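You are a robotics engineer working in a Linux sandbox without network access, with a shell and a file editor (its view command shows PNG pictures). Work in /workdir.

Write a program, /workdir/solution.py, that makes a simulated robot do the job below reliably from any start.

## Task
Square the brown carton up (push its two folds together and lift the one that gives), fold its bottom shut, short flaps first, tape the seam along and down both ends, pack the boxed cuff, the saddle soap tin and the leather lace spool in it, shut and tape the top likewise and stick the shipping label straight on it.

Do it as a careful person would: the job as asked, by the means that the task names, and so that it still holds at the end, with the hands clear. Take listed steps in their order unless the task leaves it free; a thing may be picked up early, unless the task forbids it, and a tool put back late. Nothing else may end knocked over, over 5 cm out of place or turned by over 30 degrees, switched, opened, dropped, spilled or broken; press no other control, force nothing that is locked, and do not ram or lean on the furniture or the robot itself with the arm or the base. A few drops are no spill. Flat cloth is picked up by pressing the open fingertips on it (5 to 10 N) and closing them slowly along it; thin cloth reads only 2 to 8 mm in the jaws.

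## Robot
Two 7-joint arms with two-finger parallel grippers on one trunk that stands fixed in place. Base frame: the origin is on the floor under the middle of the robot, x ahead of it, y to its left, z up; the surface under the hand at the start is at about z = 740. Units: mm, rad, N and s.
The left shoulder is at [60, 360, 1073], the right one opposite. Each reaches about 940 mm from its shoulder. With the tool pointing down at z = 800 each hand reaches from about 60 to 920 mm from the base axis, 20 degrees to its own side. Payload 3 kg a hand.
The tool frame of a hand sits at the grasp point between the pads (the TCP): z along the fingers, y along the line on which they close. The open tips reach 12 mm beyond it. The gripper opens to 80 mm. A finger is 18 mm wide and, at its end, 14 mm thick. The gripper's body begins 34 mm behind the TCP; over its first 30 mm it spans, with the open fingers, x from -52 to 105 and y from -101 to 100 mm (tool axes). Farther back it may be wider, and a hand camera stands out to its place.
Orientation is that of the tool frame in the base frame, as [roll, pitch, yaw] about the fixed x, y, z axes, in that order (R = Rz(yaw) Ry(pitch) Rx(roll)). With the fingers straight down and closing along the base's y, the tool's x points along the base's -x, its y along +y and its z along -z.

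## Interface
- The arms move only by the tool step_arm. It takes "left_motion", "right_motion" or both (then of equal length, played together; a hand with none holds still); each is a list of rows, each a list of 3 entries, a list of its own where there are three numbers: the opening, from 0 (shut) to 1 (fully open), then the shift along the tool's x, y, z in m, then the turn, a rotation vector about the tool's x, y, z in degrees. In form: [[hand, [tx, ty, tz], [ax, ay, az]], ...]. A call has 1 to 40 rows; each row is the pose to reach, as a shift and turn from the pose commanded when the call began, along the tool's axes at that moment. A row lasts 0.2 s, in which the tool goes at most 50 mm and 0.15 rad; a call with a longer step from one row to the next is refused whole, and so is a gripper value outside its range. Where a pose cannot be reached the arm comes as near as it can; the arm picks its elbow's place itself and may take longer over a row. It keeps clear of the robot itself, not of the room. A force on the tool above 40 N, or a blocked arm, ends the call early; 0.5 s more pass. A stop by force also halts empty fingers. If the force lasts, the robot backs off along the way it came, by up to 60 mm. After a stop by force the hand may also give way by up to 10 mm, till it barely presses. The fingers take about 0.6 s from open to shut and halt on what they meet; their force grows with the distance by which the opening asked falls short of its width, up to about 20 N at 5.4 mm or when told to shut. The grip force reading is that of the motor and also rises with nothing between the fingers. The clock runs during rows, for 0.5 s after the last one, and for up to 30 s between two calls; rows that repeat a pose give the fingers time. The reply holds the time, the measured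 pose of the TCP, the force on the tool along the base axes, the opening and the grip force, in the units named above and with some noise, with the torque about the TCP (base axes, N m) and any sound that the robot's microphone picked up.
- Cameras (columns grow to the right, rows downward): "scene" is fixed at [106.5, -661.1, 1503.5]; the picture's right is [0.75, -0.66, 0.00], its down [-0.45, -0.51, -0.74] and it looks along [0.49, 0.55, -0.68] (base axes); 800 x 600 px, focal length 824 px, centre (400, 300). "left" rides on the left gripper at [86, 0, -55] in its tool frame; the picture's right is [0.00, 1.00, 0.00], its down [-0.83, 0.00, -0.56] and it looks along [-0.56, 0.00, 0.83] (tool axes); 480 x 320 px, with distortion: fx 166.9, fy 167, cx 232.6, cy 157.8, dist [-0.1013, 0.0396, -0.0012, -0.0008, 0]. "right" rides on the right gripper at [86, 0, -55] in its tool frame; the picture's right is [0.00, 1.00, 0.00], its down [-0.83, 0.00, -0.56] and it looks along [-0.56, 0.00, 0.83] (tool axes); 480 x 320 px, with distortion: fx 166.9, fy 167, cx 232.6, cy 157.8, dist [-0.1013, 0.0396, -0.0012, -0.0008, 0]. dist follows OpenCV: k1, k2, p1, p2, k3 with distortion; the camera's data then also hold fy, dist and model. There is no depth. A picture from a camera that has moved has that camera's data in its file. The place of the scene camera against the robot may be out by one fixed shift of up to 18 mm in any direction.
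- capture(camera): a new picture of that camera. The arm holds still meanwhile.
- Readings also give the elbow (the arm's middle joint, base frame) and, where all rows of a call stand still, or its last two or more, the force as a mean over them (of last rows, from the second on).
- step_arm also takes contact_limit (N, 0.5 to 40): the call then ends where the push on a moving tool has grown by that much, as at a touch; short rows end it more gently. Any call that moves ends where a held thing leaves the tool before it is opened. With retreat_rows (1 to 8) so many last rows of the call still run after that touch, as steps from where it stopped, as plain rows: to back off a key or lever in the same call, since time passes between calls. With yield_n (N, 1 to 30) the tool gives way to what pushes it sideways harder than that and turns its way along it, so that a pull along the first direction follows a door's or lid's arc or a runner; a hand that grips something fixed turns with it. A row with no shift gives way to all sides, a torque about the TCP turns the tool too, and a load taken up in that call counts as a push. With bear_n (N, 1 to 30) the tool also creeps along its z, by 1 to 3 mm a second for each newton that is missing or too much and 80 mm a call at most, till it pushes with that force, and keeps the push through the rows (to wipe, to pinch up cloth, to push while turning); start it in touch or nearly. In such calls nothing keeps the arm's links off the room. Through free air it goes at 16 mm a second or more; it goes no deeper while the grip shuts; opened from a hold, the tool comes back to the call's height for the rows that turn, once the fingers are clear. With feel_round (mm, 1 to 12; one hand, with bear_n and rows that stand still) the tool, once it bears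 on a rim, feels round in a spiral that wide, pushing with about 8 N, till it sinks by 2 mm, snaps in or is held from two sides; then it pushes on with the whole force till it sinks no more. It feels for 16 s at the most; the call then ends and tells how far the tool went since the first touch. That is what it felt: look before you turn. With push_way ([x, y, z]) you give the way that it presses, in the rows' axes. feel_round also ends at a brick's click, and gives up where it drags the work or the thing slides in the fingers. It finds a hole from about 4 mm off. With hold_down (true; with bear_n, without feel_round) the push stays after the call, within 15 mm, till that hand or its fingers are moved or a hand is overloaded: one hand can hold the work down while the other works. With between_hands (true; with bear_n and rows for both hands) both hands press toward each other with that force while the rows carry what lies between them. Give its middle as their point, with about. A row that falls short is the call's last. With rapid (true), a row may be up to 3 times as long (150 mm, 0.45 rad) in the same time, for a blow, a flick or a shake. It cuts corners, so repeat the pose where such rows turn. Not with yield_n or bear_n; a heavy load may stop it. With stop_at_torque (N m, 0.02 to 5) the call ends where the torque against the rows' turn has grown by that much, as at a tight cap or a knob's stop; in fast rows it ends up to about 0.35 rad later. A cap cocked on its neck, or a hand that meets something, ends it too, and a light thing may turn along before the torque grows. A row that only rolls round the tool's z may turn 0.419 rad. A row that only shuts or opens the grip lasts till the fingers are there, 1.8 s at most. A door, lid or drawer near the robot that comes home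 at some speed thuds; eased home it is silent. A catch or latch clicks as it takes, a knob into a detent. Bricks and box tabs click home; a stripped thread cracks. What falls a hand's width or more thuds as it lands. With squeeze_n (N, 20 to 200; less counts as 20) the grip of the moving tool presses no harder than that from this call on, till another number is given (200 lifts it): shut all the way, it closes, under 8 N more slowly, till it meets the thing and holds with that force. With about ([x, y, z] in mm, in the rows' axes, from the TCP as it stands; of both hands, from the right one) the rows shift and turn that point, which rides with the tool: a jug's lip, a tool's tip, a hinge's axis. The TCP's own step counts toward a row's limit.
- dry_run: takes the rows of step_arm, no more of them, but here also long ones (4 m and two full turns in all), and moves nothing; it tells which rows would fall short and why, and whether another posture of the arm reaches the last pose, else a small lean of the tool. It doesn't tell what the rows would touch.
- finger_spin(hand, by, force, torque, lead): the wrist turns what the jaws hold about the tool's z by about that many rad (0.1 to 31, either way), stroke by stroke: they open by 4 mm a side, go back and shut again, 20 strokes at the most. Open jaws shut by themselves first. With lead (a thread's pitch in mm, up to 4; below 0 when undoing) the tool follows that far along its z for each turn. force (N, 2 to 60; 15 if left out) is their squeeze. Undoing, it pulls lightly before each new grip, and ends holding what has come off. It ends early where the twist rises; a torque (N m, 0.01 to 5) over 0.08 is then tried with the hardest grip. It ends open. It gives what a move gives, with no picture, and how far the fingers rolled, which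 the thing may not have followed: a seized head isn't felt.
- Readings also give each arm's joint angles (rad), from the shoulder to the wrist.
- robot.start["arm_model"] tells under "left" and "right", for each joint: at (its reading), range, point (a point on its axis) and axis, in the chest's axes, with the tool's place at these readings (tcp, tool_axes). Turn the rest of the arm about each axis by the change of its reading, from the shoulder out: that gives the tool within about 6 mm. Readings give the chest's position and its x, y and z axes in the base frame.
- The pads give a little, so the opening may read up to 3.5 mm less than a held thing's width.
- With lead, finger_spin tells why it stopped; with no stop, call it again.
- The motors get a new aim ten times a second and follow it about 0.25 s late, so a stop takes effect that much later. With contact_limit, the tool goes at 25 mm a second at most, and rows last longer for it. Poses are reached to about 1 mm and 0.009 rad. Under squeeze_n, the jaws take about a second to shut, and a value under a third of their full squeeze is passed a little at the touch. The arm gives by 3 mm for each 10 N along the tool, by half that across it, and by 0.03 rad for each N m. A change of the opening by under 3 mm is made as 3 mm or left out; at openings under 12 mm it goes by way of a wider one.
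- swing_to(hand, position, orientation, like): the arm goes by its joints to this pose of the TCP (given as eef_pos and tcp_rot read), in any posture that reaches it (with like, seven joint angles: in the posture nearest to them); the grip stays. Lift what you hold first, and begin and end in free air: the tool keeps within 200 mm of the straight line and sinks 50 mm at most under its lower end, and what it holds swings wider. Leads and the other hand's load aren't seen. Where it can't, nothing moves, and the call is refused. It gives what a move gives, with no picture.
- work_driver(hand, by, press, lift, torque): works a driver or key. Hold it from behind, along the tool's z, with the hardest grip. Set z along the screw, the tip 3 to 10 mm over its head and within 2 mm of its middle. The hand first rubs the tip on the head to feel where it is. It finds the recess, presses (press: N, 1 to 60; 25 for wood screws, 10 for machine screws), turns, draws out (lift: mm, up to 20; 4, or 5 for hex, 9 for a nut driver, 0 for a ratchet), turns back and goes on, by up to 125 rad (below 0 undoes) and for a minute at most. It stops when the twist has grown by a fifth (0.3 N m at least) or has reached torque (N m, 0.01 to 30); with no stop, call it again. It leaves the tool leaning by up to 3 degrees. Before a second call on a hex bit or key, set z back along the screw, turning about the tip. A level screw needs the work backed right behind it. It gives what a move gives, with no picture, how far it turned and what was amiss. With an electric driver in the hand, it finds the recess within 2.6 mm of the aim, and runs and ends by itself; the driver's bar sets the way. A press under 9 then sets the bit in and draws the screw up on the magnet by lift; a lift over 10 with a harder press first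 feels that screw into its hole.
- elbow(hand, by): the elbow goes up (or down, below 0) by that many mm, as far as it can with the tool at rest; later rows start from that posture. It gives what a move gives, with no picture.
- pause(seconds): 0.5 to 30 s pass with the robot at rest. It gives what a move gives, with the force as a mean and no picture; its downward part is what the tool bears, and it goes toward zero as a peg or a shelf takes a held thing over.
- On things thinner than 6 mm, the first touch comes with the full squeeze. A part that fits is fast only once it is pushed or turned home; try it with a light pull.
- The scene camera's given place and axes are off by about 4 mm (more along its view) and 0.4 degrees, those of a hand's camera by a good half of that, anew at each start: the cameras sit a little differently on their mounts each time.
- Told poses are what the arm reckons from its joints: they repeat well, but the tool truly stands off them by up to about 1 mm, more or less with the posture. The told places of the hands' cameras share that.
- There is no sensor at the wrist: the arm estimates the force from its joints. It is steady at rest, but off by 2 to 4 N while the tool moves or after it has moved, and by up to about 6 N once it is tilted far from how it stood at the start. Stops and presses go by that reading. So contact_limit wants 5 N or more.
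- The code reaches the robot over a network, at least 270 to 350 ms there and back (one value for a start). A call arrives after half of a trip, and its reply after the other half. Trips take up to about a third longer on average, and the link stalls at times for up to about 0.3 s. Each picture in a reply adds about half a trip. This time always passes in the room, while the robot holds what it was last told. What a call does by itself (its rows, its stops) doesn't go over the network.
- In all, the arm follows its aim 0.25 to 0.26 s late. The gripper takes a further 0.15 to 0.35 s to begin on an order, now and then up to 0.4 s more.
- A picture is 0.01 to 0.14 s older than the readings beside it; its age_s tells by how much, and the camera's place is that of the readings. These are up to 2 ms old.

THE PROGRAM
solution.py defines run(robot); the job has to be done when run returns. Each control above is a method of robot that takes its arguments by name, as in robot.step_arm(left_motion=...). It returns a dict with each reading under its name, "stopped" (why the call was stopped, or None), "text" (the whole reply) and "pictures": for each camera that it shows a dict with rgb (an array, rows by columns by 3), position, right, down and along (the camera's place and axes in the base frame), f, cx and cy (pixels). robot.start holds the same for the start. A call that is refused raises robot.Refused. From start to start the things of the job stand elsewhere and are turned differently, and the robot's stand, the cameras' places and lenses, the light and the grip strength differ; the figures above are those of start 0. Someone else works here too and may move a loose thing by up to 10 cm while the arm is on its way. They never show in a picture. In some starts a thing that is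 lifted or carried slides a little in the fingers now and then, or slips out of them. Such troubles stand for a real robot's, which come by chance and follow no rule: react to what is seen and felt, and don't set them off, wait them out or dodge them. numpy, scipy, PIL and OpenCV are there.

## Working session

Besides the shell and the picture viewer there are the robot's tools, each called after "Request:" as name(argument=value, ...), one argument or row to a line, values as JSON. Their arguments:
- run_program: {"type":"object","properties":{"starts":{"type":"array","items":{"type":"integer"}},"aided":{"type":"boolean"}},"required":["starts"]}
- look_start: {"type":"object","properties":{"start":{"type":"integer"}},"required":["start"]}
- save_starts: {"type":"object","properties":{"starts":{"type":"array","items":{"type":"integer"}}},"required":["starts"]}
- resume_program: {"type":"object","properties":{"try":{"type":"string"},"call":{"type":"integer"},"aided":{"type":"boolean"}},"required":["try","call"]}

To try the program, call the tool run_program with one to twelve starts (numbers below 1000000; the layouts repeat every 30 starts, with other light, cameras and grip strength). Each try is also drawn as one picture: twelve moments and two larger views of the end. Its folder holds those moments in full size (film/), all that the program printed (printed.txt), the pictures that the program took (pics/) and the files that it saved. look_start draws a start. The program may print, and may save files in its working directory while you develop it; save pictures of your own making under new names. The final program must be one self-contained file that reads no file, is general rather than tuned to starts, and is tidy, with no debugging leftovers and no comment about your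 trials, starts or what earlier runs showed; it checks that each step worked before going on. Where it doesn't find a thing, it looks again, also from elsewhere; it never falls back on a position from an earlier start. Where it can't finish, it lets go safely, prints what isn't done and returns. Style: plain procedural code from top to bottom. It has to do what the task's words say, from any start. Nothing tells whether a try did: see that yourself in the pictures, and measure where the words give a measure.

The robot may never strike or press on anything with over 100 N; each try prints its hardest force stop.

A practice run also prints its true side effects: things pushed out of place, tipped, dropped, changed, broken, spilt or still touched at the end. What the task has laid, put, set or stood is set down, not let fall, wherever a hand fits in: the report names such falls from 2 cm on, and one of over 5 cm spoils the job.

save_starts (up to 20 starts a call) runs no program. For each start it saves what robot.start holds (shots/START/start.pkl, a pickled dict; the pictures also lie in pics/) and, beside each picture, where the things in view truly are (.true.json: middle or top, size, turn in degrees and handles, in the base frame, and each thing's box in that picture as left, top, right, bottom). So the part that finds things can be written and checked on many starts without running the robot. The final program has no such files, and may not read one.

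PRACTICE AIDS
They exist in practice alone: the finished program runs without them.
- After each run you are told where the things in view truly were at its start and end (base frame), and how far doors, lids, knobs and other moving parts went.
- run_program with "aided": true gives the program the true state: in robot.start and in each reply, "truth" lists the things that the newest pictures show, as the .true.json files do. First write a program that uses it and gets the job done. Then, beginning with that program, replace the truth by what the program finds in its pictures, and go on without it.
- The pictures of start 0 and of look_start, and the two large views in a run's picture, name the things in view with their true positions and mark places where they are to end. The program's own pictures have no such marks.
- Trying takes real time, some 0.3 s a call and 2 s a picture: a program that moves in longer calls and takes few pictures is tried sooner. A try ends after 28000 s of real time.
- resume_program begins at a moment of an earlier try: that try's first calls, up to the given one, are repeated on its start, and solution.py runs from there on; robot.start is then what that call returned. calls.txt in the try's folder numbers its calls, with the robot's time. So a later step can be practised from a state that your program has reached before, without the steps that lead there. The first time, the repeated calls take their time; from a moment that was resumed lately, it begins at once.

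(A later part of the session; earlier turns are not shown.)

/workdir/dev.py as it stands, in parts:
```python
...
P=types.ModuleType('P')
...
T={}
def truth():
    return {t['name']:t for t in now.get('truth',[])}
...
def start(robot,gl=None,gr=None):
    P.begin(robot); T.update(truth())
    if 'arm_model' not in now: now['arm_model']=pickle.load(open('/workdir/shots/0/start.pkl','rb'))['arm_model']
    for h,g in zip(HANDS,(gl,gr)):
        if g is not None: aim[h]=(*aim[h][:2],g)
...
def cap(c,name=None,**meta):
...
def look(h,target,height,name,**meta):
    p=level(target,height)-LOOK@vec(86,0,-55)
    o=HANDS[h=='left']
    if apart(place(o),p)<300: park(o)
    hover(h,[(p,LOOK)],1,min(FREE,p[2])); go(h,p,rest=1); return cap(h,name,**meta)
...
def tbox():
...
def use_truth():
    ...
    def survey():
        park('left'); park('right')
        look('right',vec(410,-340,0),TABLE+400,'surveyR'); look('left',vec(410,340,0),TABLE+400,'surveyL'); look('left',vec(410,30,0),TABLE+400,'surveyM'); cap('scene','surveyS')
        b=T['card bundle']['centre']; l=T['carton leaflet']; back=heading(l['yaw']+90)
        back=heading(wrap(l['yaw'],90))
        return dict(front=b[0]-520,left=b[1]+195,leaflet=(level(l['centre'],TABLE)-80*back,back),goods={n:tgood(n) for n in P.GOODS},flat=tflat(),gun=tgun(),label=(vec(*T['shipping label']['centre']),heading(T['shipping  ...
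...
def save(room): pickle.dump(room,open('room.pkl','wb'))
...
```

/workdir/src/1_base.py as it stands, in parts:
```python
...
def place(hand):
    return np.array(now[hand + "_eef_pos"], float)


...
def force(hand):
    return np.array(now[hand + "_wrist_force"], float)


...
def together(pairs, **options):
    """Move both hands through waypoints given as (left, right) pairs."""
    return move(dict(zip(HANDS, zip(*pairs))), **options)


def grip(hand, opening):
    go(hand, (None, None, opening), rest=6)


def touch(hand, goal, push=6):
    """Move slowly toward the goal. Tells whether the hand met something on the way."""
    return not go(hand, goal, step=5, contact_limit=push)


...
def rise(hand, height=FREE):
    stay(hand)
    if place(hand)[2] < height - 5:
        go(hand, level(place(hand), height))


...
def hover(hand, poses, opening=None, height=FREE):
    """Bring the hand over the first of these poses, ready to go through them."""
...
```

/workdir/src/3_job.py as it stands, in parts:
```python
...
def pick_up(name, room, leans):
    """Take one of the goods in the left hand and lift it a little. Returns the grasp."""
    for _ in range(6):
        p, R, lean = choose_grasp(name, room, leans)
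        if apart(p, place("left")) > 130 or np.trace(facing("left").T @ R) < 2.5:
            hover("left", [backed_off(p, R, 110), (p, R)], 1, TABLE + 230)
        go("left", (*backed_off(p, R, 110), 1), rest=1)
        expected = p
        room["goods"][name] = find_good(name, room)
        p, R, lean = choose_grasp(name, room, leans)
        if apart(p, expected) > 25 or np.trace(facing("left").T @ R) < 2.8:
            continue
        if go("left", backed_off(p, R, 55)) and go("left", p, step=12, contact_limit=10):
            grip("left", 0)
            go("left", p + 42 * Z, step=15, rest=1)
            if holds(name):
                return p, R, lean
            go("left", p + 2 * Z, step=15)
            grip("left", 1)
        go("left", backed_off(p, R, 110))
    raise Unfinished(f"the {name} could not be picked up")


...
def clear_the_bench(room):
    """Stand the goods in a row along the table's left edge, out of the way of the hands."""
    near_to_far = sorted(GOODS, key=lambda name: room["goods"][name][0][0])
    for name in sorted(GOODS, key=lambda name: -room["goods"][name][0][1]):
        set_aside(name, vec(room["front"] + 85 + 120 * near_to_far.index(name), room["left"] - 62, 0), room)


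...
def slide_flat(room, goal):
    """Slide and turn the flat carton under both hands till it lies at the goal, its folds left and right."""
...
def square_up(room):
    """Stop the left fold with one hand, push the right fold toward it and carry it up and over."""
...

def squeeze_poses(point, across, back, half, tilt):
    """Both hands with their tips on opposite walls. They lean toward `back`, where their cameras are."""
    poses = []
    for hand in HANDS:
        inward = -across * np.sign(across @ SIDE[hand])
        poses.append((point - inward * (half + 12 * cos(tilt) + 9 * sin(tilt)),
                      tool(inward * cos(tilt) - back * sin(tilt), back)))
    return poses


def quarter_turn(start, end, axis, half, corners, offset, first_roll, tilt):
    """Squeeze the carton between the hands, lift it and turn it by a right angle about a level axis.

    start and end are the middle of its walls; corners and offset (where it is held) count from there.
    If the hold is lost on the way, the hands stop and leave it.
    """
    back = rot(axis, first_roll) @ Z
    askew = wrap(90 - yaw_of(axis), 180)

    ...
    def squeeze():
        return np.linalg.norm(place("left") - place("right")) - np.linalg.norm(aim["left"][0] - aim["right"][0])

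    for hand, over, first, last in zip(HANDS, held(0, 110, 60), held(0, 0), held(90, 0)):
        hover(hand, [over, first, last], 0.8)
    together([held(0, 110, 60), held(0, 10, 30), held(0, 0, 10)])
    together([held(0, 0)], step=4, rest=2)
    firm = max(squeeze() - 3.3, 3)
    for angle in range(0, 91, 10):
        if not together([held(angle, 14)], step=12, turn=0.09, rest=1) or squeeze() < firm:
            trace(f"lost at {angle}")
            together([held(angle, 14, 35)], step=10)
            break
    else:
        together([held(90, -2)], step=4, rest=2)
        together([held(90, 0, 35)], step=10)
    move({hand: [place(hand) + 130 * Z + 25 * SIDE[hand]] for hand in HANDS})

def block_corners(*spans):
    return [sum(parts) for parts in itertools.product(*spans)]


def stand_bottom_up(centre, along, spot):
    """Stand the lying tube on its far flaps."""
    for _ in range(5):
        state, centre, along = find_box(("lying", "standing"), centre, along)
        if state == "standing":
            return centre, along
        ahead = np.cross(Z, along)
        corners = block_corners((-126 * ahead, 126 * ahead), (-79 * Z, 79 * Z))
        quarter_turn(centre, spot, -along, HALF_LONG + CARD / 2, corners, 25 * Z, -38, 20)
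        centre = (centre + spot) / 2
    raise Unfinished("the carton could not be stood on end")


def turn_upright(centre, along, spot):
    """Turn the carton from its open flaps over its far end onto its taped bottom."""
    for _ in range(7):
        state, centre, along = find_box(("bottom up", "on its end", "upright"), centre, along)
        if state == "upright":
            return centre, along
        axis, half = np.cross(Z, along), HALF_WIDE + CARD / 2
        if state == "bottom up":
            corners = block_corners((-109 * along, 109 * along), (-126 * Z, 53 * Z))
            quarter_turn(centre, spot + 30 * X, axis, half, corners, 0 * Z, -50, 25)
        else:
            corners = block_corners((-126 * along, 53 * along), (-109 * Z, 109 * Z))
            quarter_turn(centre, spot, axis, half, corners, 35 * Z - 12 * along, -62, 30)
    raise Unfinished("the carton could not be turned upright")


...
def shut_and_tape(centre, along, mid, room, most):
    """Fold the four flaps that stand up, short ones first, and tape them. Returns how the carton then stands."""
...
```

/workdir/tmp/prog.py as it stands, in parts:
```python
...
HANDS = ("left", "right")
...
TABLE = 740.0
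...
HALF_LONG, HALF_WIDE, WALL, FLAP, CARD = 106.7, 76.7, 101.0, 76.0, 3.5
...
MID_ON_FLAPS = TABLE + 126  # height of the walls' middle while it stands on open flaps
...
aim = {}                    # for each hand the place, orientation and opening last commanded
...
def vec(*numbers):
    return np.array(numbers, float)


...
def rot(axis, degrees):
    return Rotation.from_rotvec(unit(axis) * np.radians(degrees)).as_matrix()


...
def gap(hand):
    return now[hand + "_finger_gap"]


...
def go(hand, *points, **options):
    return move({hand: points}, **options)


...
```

Request:
resume_program(
  try="012_start26",
  call=49,
  aided=true,
)

```text
start 26: the program ran to its end; ended at 140 s after 40 calls; force stops 4, the hardest at 51 N; side effects: order carton left top is still touched; order carton right top is still touched; picture: runs/045_start26/film.png
truly, at the start (base frame, mm): brown carton middle [500.0, 95.0, 742.0], turned -90.0 degrees; boxed cuff middle [588.0, 428.0, 758.0], turned -116.0 degrees; brown carton inside top [455.0, 95.0, 818.0], turned -90.0 degrees; saddle soap tin middle [660.0, 239.0, 753.0], turned -30.0 degrees; leather lace spool middle [465.0, 386.0, 758.0], turned 152.0 degrees; shipping label middle [610.0, -365.0, 815.0], turned -90.0 degrees; brown carton back wall middle [500.0, -55.0, 751.0], turned to 178.0 degrees (shut 90.0, open 0.0); brown carton back bottom flap middle [411.0, -55.0, 751.0], turned to 0.0 degrees (shut 90.0, open 0.0); brown carton back top flap middle [589.0, -55.0, 751.0], turned to 0.0 degrees (shut 90.0, open 0.0); red tape gun middle [440.0, -381.0, 769.0], turned 90.0 degrees; brown carton front bottom flap middle [411.0, 95.0, 742.0], turned to 0.0 degrees (shut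 90.0, open 0.0); brown carton front top flap middle [589.0, 95.0, 742.0], turned to 0.0 degrees (shut 90.0, open 0.0); brown carton left wall middle [500.0, 125.0, 748.0], turned to 2.0 degrees (shut 90.0, open 0.0); label feeder middle [636.0, -365.0, 777.0], turned -90.0 degrees; brown carton left bottom flap middle [415.0, 125.0, 748.0], turned to 0.0 degrees (shut 90.0, open 0.0); brown carton left top flap middle [585.0, 125.0, 748.0], turned to 0.0 degrees (shut 90.0, open 0.0)
truly, at the end (base frame, mm): brown carton middle [402.0, 264.0, 742.0], turned -87.0 degrees; boxed cuff middle [588.0, 428.0, 758.0], turned -116.0 degrees; brown carton inside top [357.0, 262.0, 819.0], turned -87.0 degrees; saddle soap tin middle [660.0, 239.0, 753.0], turned -30.0 degrees; leather lace spool middle [464.0, 395.0, 758.0], turned 151.0 degrees; shipping label middle [610.0, -365.0, 815.0], turned -90.0 degrees; brown carton left top flap middle [483.0, 321.0, 797.0], turned to 3.7 degrees (shut 90.0, open 0.0); brown carton left wall middle [398.0, 318.0, 799.0], turned to 45.2 degrees (shut 90.0, open 0.0); brown carton right wall middle [411.0, 105.0, 796.0], turned to 45.2 degrees (shut 90.0, open 0.0); brown carton right top flap middle [495.0, 112.0, 798.0], turned to 3.1 degrees (shut 90.0, open 0.0); brown carton back wall middle [407.0, 159.0, 852.0], turned to 134.8 degrees (shut 90.0, open 0.0); brown carton back top flap middle [496.0, 164.0, 853.0], turned to -0.2 degrees (shut 90.0, open 0.0); brown carton left bottom flap middle [313.0, 313.0, 798.0], turned to 0.0 degrees (shut 90.0, open 0.0); brown carton right bottom flap middle [326.0, 101.0, 795.0], turned to 0.0 degrees (shut 90.0, open 0.0); brown carton back bottom flap middle [318.0, 154.0,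 852.0], turned to 0.1 degrees (shut 90.0, open 0.0); brown carton front bottom flap middle [313.0, 259.0, 742.0], turned to 0.4 degrees (shut 90.0, open 0.0)
truly, parts that move: brown carton back wall turns from 90 (shut) to 0 (open) degrees: 178 at the start, 45 to 178 on the way, 134.8 at the end; brown carton back bottom flap turns from 90 (shut) to 0 (open) degrees: 0 at the start, 0 to 0.1 on the way, 0.1 at the end; brown carton back top flap turns from 90 (shut) to 0 (open) degrees: 0 at the start, -0.2 to 0.1 on the way, -0.2 at the end; brown carton front bottom flap turns from 90 (shut) to 0 (open) degrees: 0 at the start, 0 to 0.4 on the way, 0.4 at the end; brown carton front top flap turns from 90 (shut) to 0 (open) degrees: 0 at the start, -0.7 to 1.2 on the way, -0.7 at the end; brown carton left wall turns from 90 (shut) to 0 (open) degrees: 2 at the start, 2 to 135 on the way, 45.2 at the end; brown carton left bottom flap turns from 90 (shut) to 0 (open) degrees: 0 at the start, 0 to 0 on the way, 0 at the end; brown carton left top flap turns from 90 (shut) to 0 (open) degrees: 0 at the start, 0 to 4.5 on the way, 3.7 at the end
[83] free sq=1.1 gap=64.0,64.0 b[472, 166, 895]/89 l[463, 272, 819]/91 r[481, 59, 819]/91: L e=[0, 1, 0] F=[1, 1, -1] R e=[-1, 0, 0] F=[-1, 3, 1] 
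[90] free sq=1.1 gap=64.0,64.0 b[472, 166, 895]/89 l[463, 272, 819]/91 r[481, 59, 819]/91: L e=[0, 1, 0] F=[1, 1, -1] R e=[-1, 0, 0] F=[-1, 3, 1] 
[102] box lying: [472. 166.] off [-1.  2.] yaw -85 (-85) z=819.0 bbf=0 btf=0 bw=89 lbf=0 ltf=0 lw=91 rbf=0 rtf=0 rw=91 
[115] sq sq=7.6 gap=64.0,64.0 b[472, 165, 895]/90 l[464, 271, 819]/90 r[481, 58, 819]/90: L e=[-1, 3, 0] F=[2, 8, -4] R e=[3, -4, 0] F=[0, -4, 2] 
[117] 0,7 sq=7.4 gap=64.0,64.0 b[473, 165, 902]/90 l[464, 271, 826]/90 r[481, 58, 825]/90: L e=[-1, 3, 0] F=[1, 8, -3] R e=[3, -4, -1] F=[0, -3, 1] 
[119] 0,14 sq=7.7 gap=64.0,64.0 b[473, 165, 909]/90 l[464, 271, 832]/90 r[481, 58, 832]/90: L e=[0, 3, -1] F=[1, 8, -6] R e=[3, -4, -2] F=[0, -3, 1] 
[121] 3,14 sq=7.5 gap=64.0,64.0 b[475, 165, 915]/90 l[463, 271, 839]/90 r[479, 58, 839]/90: L e=[-1, 3, -1] F=[2, 8, -6] R e=[3, -4, -1] F=[0, -3, 0] 
[123] 6,14 sq=7.7 gap=64.0,64.0 b[477, 166, 921]/90 l[461, 272, 845]/90 r[477, 58, 845]/90: L e=[-1, 3, -1] F=[2, 8, -6] R e=[2, -4, -2] F=[0, -4, 1] 
[125] 10,14 sq=2.3 gap=64.0,64.0 b[465, 162, 906]/106 l[445, 278, 818]/74 r[481, 69, 842]/74: L e=[-1, 1, 0] F=[2, 2, -4] R e=[2, -1, -1] F=[-1, 1, 0] 
[126] 15,14 sq=1.3 gap=64.0,64.0 b[461, 163, 907]/107 l[444, 280, 818]/73 r[475, 70, 845]/73: L e=[-1, 0, 0] F=[3, 3, -5] R e=[1, -1, -1] F=[-1, 0, 0] 
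[128] 20,14 sq=2.1 gap=64.0,64.0 b[458, 165, 906]/106 l[443, 282, 818]/74 r[470, 71, 842]/74: L e=[-1, 1, 0] F=[1, 2, -5] R e=[2, -1, 0] F=[-2, 3, 0] 
[130] 30,14 sq=0.9 gap=64.0,64.0 b[440, 169, 900]/105 l[431, 289, 818]/75 r[447, 77, 831]/75: L e=[-1, 0, 0] F=[3, 1, -5] R e=[1, -1, -1] F=[-3, 2, 0] 
[133] 45,14 sq=-0.5 gap=64.0,64.0 b[432, 159, 890]/105 l[421, 284, 817]/75 r[439, 72, 816]/75: L e=[-1, 0, 0] F=[4, 1, -5] R e=[1, 0, 0] F=[-3, 5, 0] 
[135] 60,14 sq=0.1 gap=64.0,64.0 b[431, 160, 891]/105 l[421, 285, 817]/75 r[439, 72, 816]/75: L e=[-1, 0, 0] F=[3, 0, -5] R e=[1, 0, -1] F=[-2, 4, 1] 
[137] 75,14 sq=4.2 gap=64.0,63.4 b[425, 162, 886]/110 l[415, 294, 815]/70 r[431, 81, 814]/70: L e=[-1, 1, -1] F=[2, 3, -4] R e=[3, -3, 1] F=[-2, -2, 8] 
[140] 90,14 sq=7.0 gap=63.8,64.0 b[407, 159, 852]/135 l[398, 318, 799]/45 r[411, 105, 796]/45: L e=[0, 3, 0] F=[2, 7, -3] R e=[3, -4, -2] F=[-2, -4, 1]
```

```bash
cd /workdir && cat runs/012_start26/solution.py | cut -c1-260; grep -n "capture" runs/045_start26/calls.txt | tr '\n' ';' | cut -c1-600
```

```text
import sys; sys.path.insert(0,'/workdir')
from lib import *
def run(robot):
    init(robot)
    u=rot(Z,-85)@X; v=np.cross(Z,u); c=V(472,165.5,819); k=-u
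    r0=rot(k,-35)@Z; off=Z*30
    L,Rr=sqposes(c+Z*130,u,Z,170)
    move(left=[(L[0],down(),.8),L],right=[(Rr[0],down(),0),Rr],tag='pre')
    both([sqposes(c+Z*20,u,r0,135,off=off),sqposes(c,u,r0,116,off=off)],tag='near'); print(S['left_joint angles'],S['right_joint angles'])
    H=102
    both([sqposes(c,u,r0,H,off=off)],v=4,hold=2,tag='sq');carton();cap('left','l');cap('right','r')
    ps=[sqposes(c+Z*20,u,r0,H,off=off)]
    for a in range(5,91,5):
        Q=rot(k,a); h=127*np.sin(np.radians(a))+79*np.cos(np.radians(a))
        ps.append(sqposes(V(c[0],c[1]-40*a/90,740+h+15),u,Q@r0,H,off=Q@off))
    both(ps[:10],tag='half');cap('scene','a');carton()
    both(ps[10:],tag='full');cap('scene','b');carton(); print(S['left_joint angles'],S['right_joint angles'])
    c2=V(c[0],c[1]-40,867)
    both([sqposes(c2,u,Q@r0,H,off=Q@off)],v=5,hold=2,tag='down');carton()
    both([sqposes(c2,u,Q@r0,135,off=Q@off),sqposes(c2+Z*120,u,Z,170)],v=15,tag='off');cap('scene','c');carton()
    for n,t in truth().items():
        if 'carton' in n: print(n,t.get('centre'),t.get('pivot'),t.get('handles'))
9:9 15.4 s capture;16:16 26.7 s capture;19:19 29.6 s capture;21:21 31.5 s capture;23:23 33.8 s capture;25:25 36.0 s capture;27:27 38.4 s capture;29:29 40.9 s capture;31:31 43.5 s capture;46:46 76.2 s capture;49:49 80.7 s capture;51:51 83.8 s capture;53:53 90.3 s capture;59:59 102.0 s capture;65:65 115.7 s capture;67:67 117.5 s capture;69:69 119.4 s capture;71:71 121.2 s capture;73:73 123.1 s capture;75:75 125.0 s capture;77:77 126.8 s capture;79:79 128.7 s capture;81:81 130.8 s capture;83:83 133.1 s capture;85:85 135.4 s capture;87:87 137.8 s capture;89:89 140.0 s capture;
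```

```bash
cd /workdir && cat > solution.py <<'E'
import sys; sys.path.insert(0,'/workdir')
import dev; from dev import *
def diag(tag):
    cap('scene'); t=truth()
    sq=np.linalg.norm(place("left") - place("right")) - np.linalg.norm(aim["left"][0] - aim["right"][0])
    print(f"{tag} sq={sq:.1f} "+' '.join(f"{n.split()[2][0]}{np.round(t[n]['centre']).astype(int).tolist()}/{t[n]['now']:.0f}" for n in sorted(t) if n.endswith('t wall')),force('left').round(),force('right').round())
    return sq
def trial(name,gl,gr,deep,steps,first_roll=-38,tilt=20,off=25):
    print('==',name)
    cap('scene'); start_,along,_=tbox(); along=along*np.sign(-along[1]); end=start_
    ahead = np.cross(Z, along)
    corners = block_corners((-126 * ahead, 126 * ahead), (-79 * Z, 79 * Z))
    axis,half,offset=-along, HALF_LONG + CARD / 2, off * Z
    back = rot(axis, first_roll) @ Z
    def held(angle, lift, clear=-deep):
        Q = rot(axis, angle)
        middle = start_.copy()
        middle[2] = TABLE + lift - min(Q[2] @ corner for corner in corners)
        return squeeze_poses(middle + Q @ offset, Q @ axis, Q @ back, half + clear, tilt)
    for hand, over, first, last,g in zip(HANDS, held(0, 110, 60), held(0, 0), held(90, 0),(gl,gr)):
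        if place(hand)[2]>1050: hover(hand, [over, first, last], g)
        else: go(hand,(*over,g),rest=2)
    together([held(0, 110, 60), held(0, 10, 30), held(0, 0, 10)])
    together([held(0, 0)], step=4, rest=2); s0=diag('sq')
    for a,l in steps:
        together([held(a, l)], step=12, turn=0.09, rest=1)
        if diag(f'{a},{l}')<s0-3.5: break
    else: together([held(0,14),held(0,-1)],step=12); a=0;l=0
    together([held(a,l,35)],step=10); together([held(0,110,60)])
def run(robot):
    start(robot,1,.8); use_truth(); rise('right')
    trial('4pt straight',.8,.8,3.5,[(0,20),(0,35),(0,50),(0,80)])
    trial('3pt deep',.8,0,6.5,[(6,14),(10,14),(20,14),(45,14)])
    trial('4pt deep',.8,.8,6.5,[(6,14),(10,14),(20,14),(45,14)])
    trial('3pt as 012',.8,0,6.5,[(6,14),(10,14),(20,14),(45,14)],-35,15,30)
E
```

```text
(no output)
```

Request:
resume_program(
  try="045_start26",
  call=59,
  aided=true,
)

```text
start 26: the program ran to its end; ended at 187 s after 59 calls; force stops 4, the hardest at 51 N; side effects: none; picture: runs/046_start26/film.png
truly, at the start (base frame, mm): brown carton middle [500.0, 95.0, 742.0], turned -90.0 degrees; boxed cuff middle [588.0, 428.0, 758.0], turned -116.0 degrees; brown carton inside top [455.0, 95.0, 818.0], turned -90.0 degrees; saddle soap tin middle [660.0, 239.0, 753.0], turned -30.0 degrees; leather lace spool middle [465.0, 386.0, 758.0], turned 152.0 degrees; shipping label middle [610.0, -365.0, 815.0], turned -90.0 degrees; brown carton back wall middle [500.0, -55.0, 751.0], turned to 178.0 degrees (shut 90.0, open 0.0); brown carton back bottom flap middle [411.0, -55.0, 751.0], turned to 0.0 degrees (shut 90.0, open 0.0); brown carton back top flap middle [589.0, -55.0, 751.0], turned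 to 0.0 degrees (shut 90.0, open 0.0); red tape gun middle [440.0, -381.0, 769.0], turned 90.0 degrees; brown carton front bottom flap middle [411.0, 95.0, 742.0], turned to 0.0 degrees (shut 90.0, open 0.0); brown carton front top flap middle [589.0, 95.0, 742.0], turned to 0.0 degrees (shut 90.0, open 0.0); brown carton left wall middle [500.0, 125.0, 748.0], turned to 2.0 degrees (shut 90.0, open 0.0); label feeder middle [636.0, -365.0, 777.0], turned -90.0 degrees; brown carton left bottom flap middle [415.0, 125.0, 748.0], turned to 0.0 degrees (shut 90.0, open 0.0); brown carton left top flap middle [585.0, 125.0, 748.0], turned to 0.0 degrees (shut 90.0, open 0.0)
truly, at the end (base frame, mm): brown carton middle [473.0, 197.0, 742.0], turned -70.0 degrees; boxed cuff middle [588.0, 428.0, 758.0], turned -116.0 degrees; saddle soap tin middle [660.0, 239.0, 753.0], turned -30.0 degrees; leather lace spool middle [465.0, 385.0, 758.0], turned 153.0 degrees; shipping label middle [610.0, -365.0, 815.0], turned -90.0 degrees; brown carton left wall middle [438.0, 297.0, 819.0], turned to 89.7 degrees (shut 90.0, open 0.0); brown carton right wall middle [509.0, 96.0, 819.0], turned to 89.7 degrees (shut 90.0, open 0.0); brown carton right bottom flap middle [429.0, 67.0, 818.0], turned to 0.0 degrees (shut 90.0, open 0.0); brown carton left top flap middle [518.0, 326.0, 819.0], turned to 0.0 degrees (shut 90.0, open 0.0); brown carton left bottom flap middle [358.0, 269.0, 819.0], turned to 0.0 degrees (shut 90.0, open 0.0); brown carton right top flap middle [589.0, 125.0, 818.0], turned to 0.0 degrees (shut 90.0, open 0.0); brown carton back wall middle [474.0, 196.0, 895.0], turned to 90.3 degrees (shut 90.0, open 0.0); brown carton back bottom flap middle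 [390.0, 166.0, 895.0], turned to 0.2 degrees (shut 90.0, open 0.0); brown carton back top flap middle [557.0, 226.0, 895.0], turned to 0.1 degrees (shut 90.0, open 0.0); brown carton front bottom flap middle [390.0, 167.0, 742.0], turned to 0.9 degrees (shut 90.0, open 0.0); carton leaflet middle [869.0, -15.0, 873.0], turned -90.0 degrees
truly, parts that move: brown carton back wall turns from 90 (shut) to 0 (open) degrees: 178 at the start, 45 to 178 on the way, 90.3 at the end; brown carton back bottom flap turns from 90 (shut) to 0 (open) degrees: 0 at the start, 0 to 0.2 on the way, 0.2 at the end; brown carton back top flap turns from 90 (shut) to 0 (open) degrees: 0 at the start, 0 to 0.1 on the way, 0.1 at the end; brown carton front bottom flap turns from 90 (shut) to 0 (open) degrees: 0 at the start, 0 to 0.9 on the way, 0.9 at the end; brown carton front top flap turns from 90 (shut) to 0 (open) degrees: 0 at the start, 0 to 1.2 on the way, 1.1 at the end; brown carton left wall turns from 90 (shut) to 0 (open) degrees: 2 at the start, 2 to 135 on the way, 89.7 at the end; brown carton left bottom flap turns from 90 (shut) to 0 (open) degrees: 0 at the start, 0 to 0 on the way, 0 at the end; brown carton left top flap turns from 90 (shut) to 0 (open) degrees: 0 at the start, 0 to 0 on the way, 0 at the end
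== 4pt straight
sq sq=7.5 l[465, 271, 819]/90 r[482, 58, 819]/90 [ 2. 10. -5.] [-0. -4.  3.]
0,20 sq=7.7 l[464, 271, 839]/90 r[482, 58, 839]/90 [ 2. 10. -6.] [ 2. -5.  2.]
0,35 sq=7.5 l[464, 271, 854]/90 r[482, 58, 853]/90 [ 2.  9. -5.] [ 2. -4.  2.]
0,50 sq=7.5 l[464, 271, 869]/90 r[482, 58, 868]/90 [ 2. 10. -6.] [ 2. -4.  1.]
0,80 sq=7.4 l[464, 271, 899]/90 r[482, 58, 899]/90 [ 4. 10. -6.] [ 0. -6.  1.]
== 3pt deep
sq sq=13.0 l[464, 270, 819]/89 r[483, 58, 819]/89 [ 2. 17. -5.] [ -2. -11.   5.]
6,14 sq=13.4 l[464, 270, 845]/89 r[483, 57, 844]/89 [ 1. 15. -5.] [  0. -10.   1.]
10,14 sq=0.7 l[453, 272, 818]/68 r[489, 67, 866]/68 [ 2.  3. -5.] [-2.  1.  1.]
== 4pt deep
sq sq=13.2 l[449, 286, 819]/88 r[499, 78, 819]/88 [-4. 16.  0.] [ 2. -9.  6.]
6,14 sq=13.4 l[451, 285, 844]/90 r[499, 77, 842]/90 [-0. 15. -5.] [ 2. -9.  1.]
10,14 sq=0.4 l[440, 288, 818]/66 r[506, 90, 864]/66 [ 2.  3. -5.] [-1.  2.  0.]
== 3pt as 012
sq sq=15.1 l[435, 301, 818]/82 r[510, 101, 818]/82 [-5. 16. -1.] [  6. -10.   4.]
6,14 sq=13.4 l[438, 296, 844]/90 r[510, 95, 841]/90 [-1. 14. -6.] [ 4. -8.  0.]
10,14 sq=13.2 l[438, 296, 853]/90 r[510, 95, 849]/90 [-2. 13. -6.] [ 2. -9.  2.]
20,14 sq=13.6 l[438, 297, 871]/91 r[509, 95, 867]/91 [-2. 13. -4.] [ 2. -9.  1.]
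45,14 sq=13.2 l[438, 297, 898]/90 r[509, 95, 895]/90 [-3. 13. -6.] [  3. -10.   1.]
```

```bash
cd /workdir && python3 - <<'E'
s=open('solution.py').read()
s=s.replace("    return sq\n","    print('    ',now['t'],np.round(now['left_joint angles'],2),np.round(now['right_joint angles'],2))\n    return sq\n")
s=s[:s.index("    trial('4pt straight'")]+"""    trial('fine',.8,.8,3.5,[(6,14),(7,14),(8,14),(9,14),(10,14),(12,14),(15,14),(20,14),(30,14)])
    trial('again',.8,.8,3.5,[(6,14),(10,14),(20,14),(30,14)])
"""
open('solution.py','w').write(s)
E
```

```text
(no output)
```

Request:
resume_program(
  try="045_start26",
  call=59,
  aided=true,
)

```text
start 26: the program ran to its end; ended at 146 s after 31 calls; force stops 0; side effects: none; picture: runs/047_start26/film.png
truly, at the start (base frame, mm): brown carton middle [500.0, 95.0, 742.0], turned -90.0 degrees; boxed cuff middle [588.0, 428.0, 758.0], turned -116.0 degrees; brown carton inside top [455.0, 95.0, 818.0], turned -90.0 degrees; saddle soap tin middle [660.0, 239.0, 753.0], turned -30.0 degrees; leather lace spool middle [465.0, 386.0, 758.0], turned 152.0 degrees; shipping label middle [610.0, -365.0, 815.0], turned -90.0 degrees; brown carton back wall middle [500.0, -55.0, 751.0], turned to 178.0 degrees (shut 90.0, open 0.0); brown carton back bottom flap middle [411.0, -55.0, 751.0], turned to 0.0 degrees (shut 90.0, open 0.0); brown carton back top flap middle [589.0, -55.0, 751.0], turned to 0.0 degrees (shut 90.0, open 0.0); red tape gun middle [440.0, -381.0, 769.0], turned 90.0 degrees; brown carton front bottom flap middle [411.0, 95.0, 742.0], turned to 0.0 degrees (shut 90.0, open 0.0); brown carton front top flap middle [589.0, 95.0, 742.0], turned to 0.0 degrees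 (shut 90.0, open 0.0); brown carton left wall middle [500.0, 125.0, 748.0], turned to 2.0 degrees (shut 90.0, open 0.0); label feeder middle [636.0, -365.0, 777.0], turned -90.0 degrees; brown carton left bottom flap middle [415.0, 125.0, 748.0], turned to 0.0 degrees (shut 90.0, open 0.0); brown carton left top flap middle [585.0, 125.0, 748.0], turned to 0.0 degrees (shut 90.0, open 0.0)
truly, at the end (base frame, mm): brown carton middle [443.0, 203.0, 742.0], turned -78.0 degrees; boxed cuff middle [588.0, 428.0, 758.0], turned -116.0 degrees; saddle soap tin middle [660.0, 239.0, 753.0], turned -30.0 degrees; leather lace spool middle [465.0, 385.0, 758.0], turned 153.0 degrees; shipping label middle [610.0, -365.0, 815.0], turned -90.0 degrees; brown carton left wall middle [425.0, 288.0, 817.0], turned to 75.0 degrees (shut 90.0, open 0.0); brown carton left top flap middle [508.0, 306.0, 817.0], turned to 0.0 degrees (shut 90.0, open 0.0); brown carton right wall middle [470.0, 79.0, 816.0], turned to 75.0 degrees (shut 90.0, open 0.0); brown carton right top flap middle [553.0, 97.0, 815.0], turned to 0.0 degrees (shut 90.0, open 0.0); brown carton left bottom flap middle [342.0, 270.0, 817.0], turned to 0.0 degrees (shut 90.0, open 0.0); brown carton right bottom flap middle [387.0, 61.0, 815.0], turned to 0.0 degrees (shut 90.0, open 0.0); brown carton back wall middle [452.0, 165.0, 890.0], turned to 105.0 degrees (shut 90.0, open 0.0); brown carton back top flap middle [538.0, 184.0, 890.0], turned to 0.1 degrees (shut 90.0, open 0.0); brown carton back bottom flap middle [365.0, 146.0, 890.0], turned to 0.1 degrees (shut 90.0, open 0.0); brown carton front bottom flap middle [357.0, 184.0, 742.0], turned to 1.1 degrees (shut 90.0, open 0.0); carton leaflet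 middle [869.0, -15.0, 873.0], turned -90.0 degrees
truly, parts that move: brown carton back wall turns from 90 (shut) to 0 (open) degrees: 178 at the start, 89.4 to 178 on the way, 105 at the end; brown carton back bottom flap turns from 90 (shut) to 0 (open) degrees: 0 at the start, 0 to 0.1 on the way, 0.1 at the end; brown carton back top flap turns from 90 (shut) to 0 (open) degrees: 0 at the start, 0 to 0.1 on the way, 0.1 at the end; brown carton front bottom flap turns from 90 (shut) to 0 (open) degrees: 0 at the start, 0 to 1.3 on the way, 1.1 at the end; brown carton front top flap turns from 90 (shut) to 0 (open) degrees: 0 at the start, 0 to 0 on the way, 0 at the end; brown carton left wall turns from 90 (shut) to 0 (open) degrees: 2 at the start, 2 to 90.6 on the way, 75 at the end; brown carton left bottom flap turns from 90 (shut) to 0 (open) degrees: 0 at the start, 0 to 0 on the way, 0 at the end; brown carton left top flap turns from 90 (shut) to 0 (open) degrees: 0 at the start, 0 to 0 on the way, 0 at the end
== fine
sq sq=7.1 l[463, 271, 819]/90 r[481, 58, 819]/90 [ 3. 10. -4.] [-0. -4.  3.]
     115.7 [-0.34  0.35  0.07  2.59  1.54  1.27 -0.48] [ 0.49  0.5   0.07  2.27  2.13  1.05 -0.39]
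6,14 sq=7.5 l[464, 271, 845]/90 r[481, 58, 845]/90 [ 2.  9. -5.] [ 0. -6.  2.]
     118.0 [-0.33  0.26  0.07  2.61  1.49  1.26 -0.3 ] [ 0.48  0.44  0.08  2.28  2.07  1.01 -0.22]
7,14 sq=7.4 l[464, 271, 847]/90 r[481, 58, 847]/90 [ 2.  9. -5.] [ 1. -5.  2.]
     120.0 [-0.33  0.25  0.07  2.61  1.49  1.26 -0.26] [ 0.48  0.43  0.08  2.28  2.06  1.   -0.19]
8,14 sq=1.2 l[451, 273, 819]/74 r[481, 65, 853]/74 [ 3.  4. -5.] [1. 0. 2.]
     122.0 [-0.32  0.24  0.08  2.61  1.49  1.26 -0.24] [ 0.48  0.43  0.09  2.28  2.06  1.   -0.16]
== again
sq sq=7.6 l[449, 276, 819]/88 r[485, 65, 819]/88 [-0. 10. -5.] [ 0. -3.  4.]
     133.4 [-0.38  0.31  0.1   2.66  1.6   1.25 -0.52] [ 0.49  0.53  0.06  2.23  2.04  1.08 -0.35]
6,14 sq=7.6 l[449, 274, 846]/90 r[484, 64, 844]/90 [ 1.  8. -5.] [-2. -4.  3.]
     135.7 [-0.37  0.21  0.1   2.69  1.57  1.24 -0.33] [ 0.48  0.46  0.06  2.24  1.96  1.04 -0.17]
10,14 sq=7.0 l[439, 276, 819]/86 r[476, 66, 819]/86 [ 1.  8. -4.] [-1. -4.  3.]
     137.5 [-0.36  0.18  0.1   2.68  1.53  1.23 -0.22] [ 0.48  0.44  0.06  2.23  1.92  1.03 -0.06]
20,14 sq=6.7 l[439, 277, 819]/83 r[476, 66, 831]/83 [ 1.  8. -4.] [-1. -3.  1.]
     139.6 [-0.36  0.14  0.1   2.66  1.45  1.24  0.03] [0.47 0.42 0.07 2.21 1.82 1.02 0.19]
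30,14 sq=0.1 l[428, 286, 825]/72 r[474, 79, 848]/72 [ 2.  2. -6.] [-2.  2.  0.]
     141.8 [-0.35  0.12  0.1   2.63  1.39  1.26  0.26] [0.46 0.41 0.07 2.18 1.72 1.04 0.44]
```

```bash
cd /workdir && python3 - <<'E'
s=open('solution.py').read()
s=s.replace("    print('    ',now['t'],np.round(now['left_joint angles'],2),np.round(now['right_joint angles'],2))\n","")
s=s[:s.index("    trial('fine'")]+"""    trial('tilt15',.8,.8,3.5,[(10,14),(20,14),(38,14),(20,14)],-38,15,25)
    trial('tilt8',.8,.8,3.5,[(10,14),(20,14),(38,14),(20,14)],-38,8,25)
    trial('tilt25 straight',.8,.8,3.5,[(0,10),(0,25),(0,40),(0,60)],-20,25,25)
    trial('tilt20 r35',.8,.8,3.5,[(3,14),(6,14),(10,14),(20,14)],-35,20,30)
"""
open('solution.py','w').write(s)
E
```

```text
(no output)
```

Request:
resume_program(
  try="045_start26",
  call=59,
  aided=true,
)

```text
start 26: the program ran to its end; ended at 195 s after 64 calls; force stops 0; side effects: none; picture: runs/048_start26/film.png
truly, at the start (base frame, mm): brown carton middle [500.0, 95.0, 742.0], turned -90.0 degrees; boxed cuff middle [588.0, 428.0, 758.0], turned -116.0 degrees; brown carton inside top [455.0, 95.0, 818.0], turned -90.0 degrees; saddle soap tin middle [660.0, 239.0, 753.0], turned -30.0 degrees; leather lace spool middle [465.0, 386.0, 758.0], turned 152.0 degrees; shipping label middle [610.0, -365.0, 815.0], turned -90.0 degrees; brown carton back wall middle [500.0, -55.0, 751.0], turned to 178.0 degrees (shut 90.0, open 0.0); brown carton back bottom flap middle [411.0, -55.0, 751.0], turned to 0.0 degrees (shut 90.0, open 0.0); brown carton back top flap middle [589.0, -55.0, 751.0], turned to 0.0 degrees (shut 90.0, open 0.0); red tape gun middle [440.0, -381.0, 769.0], turned 90.0 degrees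; brown carton front bottom flap middle [411.0, 95.0, 742.0], turned to 0.0 degrees (shut 90.0, open 0.0); brown carton front top flap middle [589.0, 95.0, 742.0], turned to 0.0 degrees (shut 90.0, open 0.0); brown carton left wall middle [500.0, 125.0, 748.0], turned to 2.0 degrees (shut 90.0, open 0.0); label feeder middle [636.0, -365.0, 777.0], turned -90.0 degrees; brown carton left bottom flap middle [415.0, 125.0, 748.0], turned to 0.0 degrees (shut 90.0, open 0.0); brown carton left top flap middle [585.0, 125.0, 748.0], turned to 0.0 degrees (shut 90.0, open 0.0)
truly, at the end (base frame, mm): brown carton middle [472.0, 191.0, 742.0], turned -78.0 degrees; boxed cuff middle [588.0, 428.0, 758.0], turned -116.0 degrees; saddle soap tin middle [660.0, 239.0, 753.0], turned -30.0 degrees; leather lace spool middle [465.0, 385.0, 758.0], turned 153.0 degrees; shipping label middle [610.0, -365.0, 815.0], turned -90.0 degrees; brown carton left wall middle [453.0, 282.0, 818.0], turned to 78.6 degrees (shut 90.0, open 0.0); brown carton right wall middle [496.0, 72.0, 817.0], turned to 78.6 degrees (shut 90.0, open 0.0); brown carton left top flap middle [536.0, 299.0, 818.0], turned to 0.0 degrees (shut 90.0, open 0.0); brown carton right bottom flap middle [413.0, 55.0, 817.0], turned to 0.0 degrees (shut 90.0, open 0.0); brown carton left bottom flap middle [370.0, 264.0, 818.0], turned to 0.0 degrees (shut 90.0, open 0.0); brown carton back wall middle [478.0, 162.0, 893.0], turned to 101.4 degrees (shut 90.0, open 0.0); brown carton right top flap middle [580.0, 90.0, 817.0], turned to 0.0 degrees (shut 90.0, open 0.0); brown carton back bottom flap middle [391.0, 145.0, 892.0], turned to 0.1 degrees (shut 90.0, open 0.0); brown carton back top flap middle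 [565.0, 180.0, 892.0], turned to 0.1 degrees (shut 90.0, open 0.0); brown carton front bottom flap middle [385.0, 173.0, 742.0], turned to 0.3 degrees (shut 90.0, open 0.0); red tape gun middle [440.0, -381.0, 769.0], turned 90.0 degrees
truly, parts that move: brown carton back wall turns from 90 (shut) to 0 (open) degrees: 178 at the start, 89.4 to 178 on the way, 101.4 at the end; brown carton back bottom flap turns from 90 (shut) to 0 (open) degrees: 0 at the start, 0 to 0.1 on the way, 0.1 at the end; brown carton back top flap turns from 90 (shut) to 0 (open) degrees: 0 at the start, 0 to 0.1 on the way, 0.1 at the end; brown carton front bottom flap turns from 90 (shut) to 0 (open) degrees: 0 at the start, 0 to 0.3 on the way, 0.3 at the end; brown carton front top flap turns from 90 (shut) to 0 (open) degrees: 0 at the start, 0 to 0.5 on the way, 0.5 at the end; brown carton left wall turns from 90 (shut) to 0 (open) degrees: 2 at the start, 2 to 90.6 on the way, 78.6 at the end; brown carton left bottom flap turns from 90 (shut) to 0 (open) degrees: 0 at the start, 0 to 0 on the way, 0 at the end; brown carton left top flap turns from 90 (shut) to 0 (open) degrees: 0 at the start, 0 to 0 on the way, 0 at the end
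== tilt15
sq sq=7.8 l[464, 271, 819]/90 r[481, 58, 819]/90 [ 2. 10. -5.] [-0. -4.  3.]
10,14 sq=7.5 l[463, 271, 853]/90 r[482, 58, 853]/90 [ 1.  8. -5.] [ 0. -7.  2.]
20,14 sq=7.7 l[464, 271, 871]/90 r[482, 58, 870]/90 [ 1.  8. -5.] [-0. -5.  2.]
38,14 sq=7.3 l[463, 272, 893]/90 r[482, 59, 893]/90 [ 1.  8. -6.] [-0. -5.  1.]
20,14 sq=7.6 l[464, 272, 871]/89 r[482, 59, 871]/89 [ 2.  9. -5.] [-1. -4.  1.]
== tilt8
sq sq=7.7 l[464, 271, 819]/90 r[482, 58, 819]/90 [ 2.  9. -5.] [-2. -6.  4.]
10,14 sq=7.8 l[464, 271, 853]/90 r[482, 58, 853]/90 [ 0.  9. -6.] [ 0. -4.  1.]
20,14 sq=7.7 l[464, 271, 871]/89 r[482, 58, 871]/89 [ 2.  8. -6.] [-0. -3.  1.]
38,14 sq=7.5 l[464, 271, 893]/89 r[482, 58, 893]/89 [ 1.  8. -6.] [-0. -6.  1.]
20,14 sq=7.6 l[464, 271, 871]/89 r[482, 58, 870]/89 [ 2.  8. -5.] [-1. -5.  1.]
== tilt25 straight
sq sq=7.3 l[464, 271, 819]/89 r[482, 58, 819]/89 [ 1. 10. -5.] [-3. -3.  1.]
0,10 sq=7.6 l[464, 270, 819]/89 r[482, 58, 819]/89 [ 1. 10. -6.] [-2. -4.  1.]
0,25 sq=7.5 l[464, 271, 819]/89 r[483, 58, 819]/89 [ 0. 10. -5.] [-1. -5.  0.]
0,40 sq=7.1 l[464, 272, 819]/89 r[483, 59, 819]/89 [ 2.  9. -5.] [-1. -4. -0.]
0,60 sq=6.1 l[463, 272, 819]/89 r[484, 60, 819]/89 [ 1. 10. -5.] [-2. -4.  2.]
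== tilt20 r35
sq sq=7.1 l[464, 270, 819]/90 r[485, 58, 819]/90 [ 0. 10. -5.] [-0. -3.  3.]
3,14 sq=7.7 l[464, 270, 839]/90 r[484, 57, 839]/90 [ 1.  8. -6.] [-0. -3. -0.]
6,14 sq=2.0 l[455, 275, 818]/73 r[493, 67, 848]/73 [ 2.  4. -5.] [-2.  2.  0.]
```

```bash
cd /workdir && python3 - <<'E'
s=open('src/3_job.py').read()
s=s.replace('''def squeeze_poses(point, across, back, half, tilt):
    """Both hands with their tips on opposite walls. They lean toward `back`, where their cameras are."""
    poses = []
''','''def squeeze_poses(point, across, back, half, tilt=14):
    """Both hands, nearly level, with their tips on opposite walls and their cameras toward `back`."""
    poses = []
''')
s=s.replace("offset, first_roll, tilt):","offset, first_roll):").replace("half + clear, tilt)","half + clear)")
s=s.replace("25 * Z, -38, 20)","25 * Z, -38)").replace("0 * Z, -50, 25)","0 * Z, -50)").replace("35 * Z - 12 * along, -62, 30)","35 * Z - 15 * along, -76)")
s=s.replace("for angle in range(0, 91, 10):\n        if not together([held(angle, 14)], step=12, turn=0.09, rest=1)","for angle in range(0, 91, 15):\n        if not together([held(max(0, angle - 7), 14), held(angle, 14)], step=12, turn=0.09, rest=1)")
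s=s.replace('''            go("left", p + 2 * Z, step=15)
            grip("left", 1)
''','''            if gap("left") > 10:
                touch("left", p)
            grip("left", 1)
''')
open('src/3_job.py','w').write(s)
s=open('dev.py').read()
s=s.replace("        b=T['card bundle']","        if 'card bundle' not in T or 'carton leaflet' not in T: look('left',vec(620,300,0),TABLE+400,'surveyF')\n        b=T['card bundle']")
s+='''
def plan(room):
    front,mid=room['front'],room['left']-620
    room['spot']=vec(max(420,front+170),max(mid+70,30),TABLE)
    nose=room['gun'][0]+195*room['gun'][1]
    return vec(front+175,max(mid+80,nose[1]+310,room['label'][0][1]+390),TABLE)
'''
open('dev.py','w').write(s)
E
cat > solution.py <<'E'
import sys; sys.path.insert(0,'/workdir')
import dev; from dev import *
def run(robot):
    start(robot); use_truth(); room=P.survey(); goal=plan(room)
    clear_the_bench(room); save(room)
    slide_flat(room,goal)
    c,u=square_up(room); save(room)
    c,u=stand_bottom_up(c,u,room['spot'])
    c,u=shut_and_tape(c,u,MID_ON_FLAPS,room,168); save(room)
    c,u=turn_upright(c,u,room['spot'])
E
```

```text
(no output)
```

Request:
run_program(
  starts=[26],
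  aided=true,
)

```text
start 26: the program crashed; ended at 171 s after 88 calls; force stops 1, the hardest at 41 N; side effects: none; picture: runs/049_start26/film.png
truly, at the start (base frame, mm): brown carton middle [500.0, 95.0, 742.0], turned -90.0 degrees; boxed cuff middle [588.0, 428.0, 758.0], turned -116.0 degrees; brown carton inside top [455.0, 95.0, 818.0], turned -90.0 degrees; saddle soap tin middle [660.0, 239.0, 753.0], turned -30.0 degrees; leather lace spool middle [465.0, 386.0, 758.0], turned 152.0 degrees; shipping label middle [610.0, -365.0, 815.0], turned -90.0 degrees; brown carton back wall middle [500.0, -55.0, 751.0], turned to 178.0 degrees (shut 90.0, open 0.0); brown carton back bottom flap middle [411.0, -55.0, 751.0], turned to 0.0 degrees (shut 90.0, open 0.0); brown carton back top flap middle [589.0, -55.0, 751.0], turned to 0.0 degrees (shut 90.0, open 0.0); red tape gun middle [440.0, -381.0, 769.0], turned 90.0 degrees; brown carton front bottom flap middle [411.0, 95.0, 742.0], turned to 0.0 degrees (shut 90.0, open 0.0); brown carton front top flap middle [589.0, 95.0, 742.0], turned to 0.0 degrees (shut 90.0, open 0.0); brown carton left wall middle [500.0, 125.0, 748.0], turned to 2.0 degrees (shut 90.0, open 0.0); label feeder middle [636.0, -365.0, 777.0], turned -90.0 degrees; brown carton left bottom flap middle [415.0, 125.0, 748.0], turned to 0.0 degrees (shut 90.0, open 0.0); brown carton left top flap middle [585.0, 125.0, 748.0], turned to 0.0 degrees (shut 90.0, open 0.0)
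truly, at the end (base frame, mm): boxed cuff middle [525.0, 558.0, 758.0], turned 180.0 degrees; brown carton inside top [453.0, 202.0, 818.0], turned -90.0 degrees; saddle soap tin middle [646.0, 558.0, 753.0], turned -30.0 degrees; leather lace spool middle [406.0, 557.0, 758.0], turned 152.0 degrees; shipping label middle [610.0, -365.0, 815.0], turned -90.0 degrees; brown carton left wall middle [498.0, 232.0, 748.0], turned to 2.0 degrees (shut 90.0, open 0.0); brown carton left top flap middle [583.0, 233.0, 748.0], turned to 0.1 degrees (shut 90.0, open 0.0); brown carton left bottom flap middle [413.0, 232.0, 748.0], turned to 0.1 degrees (shut 90.0, open 0.0); brown carton front top flap middle [587.0, 203.0, 742.0], turned to 0.0 degrees (shut 90.0, open 0.0); brown carton front bottom flap middle [409.0, 202.0, 742.0], turned to 0.0 degrees (shut 90.0, open 0.0); brown carton back wall middle [499.0, 52.0, 751.0], turned to 178.0 degrees (shut 90.0, open 0.0); brown carton back bottom flap middle [410.0, 52.0, 751.0], turned to 0.4 degrees (shut 90.0, open 0.0); brown carton back top flap middle [588.0, 53.0, 751.0], turned to 0.4 degrees (shut 90.0, open 0.0); red tape gun middle [440.0, -381.0, 769.0], turned 90.0 degrees; carton leaflet middle [869.0, -15.0, 873.0], turned -90.0 degrees; card bundle middle [840.0, 425.0, 761.0], turned -90.0 degrees
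truly, parts that move: brown carton back wall turns from 90 (shut) to 0 (open) degrees: 178 at the start, 178 to 178 on the way, 178 at the end; brown carton back bottom flap turns from 90 (shut) to 0 (open) degrees: 0 at the start, 0 to 0.4 on the way, 0.4 at the end; brown carton back top flap turns from 90 (shut) to 0 (open) degrees: 0 at the start, 0 to 0.4 on the way, 0.4 at the end; brown carton front bottom flap turns from 90 (shut) to 0 (open) degrees: 0 at the start, 0 to 0.1 on the way, 0 at the end; brown carton front top flap turns from 90 (shut) to 0 (open) degrees: 0 at the start, 0 to 0.1 on the way, 0 at the end; brown carton left wall turns from 90 (shut) to 0 (open) degrees: 2 at the start, 2 to 2 on the way, 2 at the end; brown carton left bottom flap turns from 90 (shut) to 0 (open) degrees: 0 at the start, 0 to 0.1 on the way, 0.1 at the end; brown carton left top flap turns from 90 (shut) to 0 (open) degrees: 0 at the start, 0 to 0.1 on the way, 0.1 at the end
flat [500.  20. 740.] -90.0
flat [496.  81. 740.] -90.0
!! [170] ['square_up:443'] stopped in row 26 (right hand): the force on the tool passed its limit at 41 N (the readings are from after th []
Traceback (most recent call last):
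  File "solution.py", line 7, in run
    c,u=square_up(room); save(room)
        ~~~~~~~~~^^^^^^
  File "prog.py", line 443, in square_up
    need(go("right", *arc(range(0, 21, 2), 4), *arc(range(24, 77, 3), 2), *arc([82], 6), step=8, rest=2),
    ~~~~^^^^^^^^^^^^^^^^^^^^^^^^^^^^^^^^^^^^^^^^^^^^^^^^^^^^^^^^^^^^^^^^^^^^^^^^^^^^^^^^^^^^^^^^^^^^^^^^^
  File "prog.py", line 241, in need
    raise Unfinished(complaint)
P.Unfinished: the carton would not open
```

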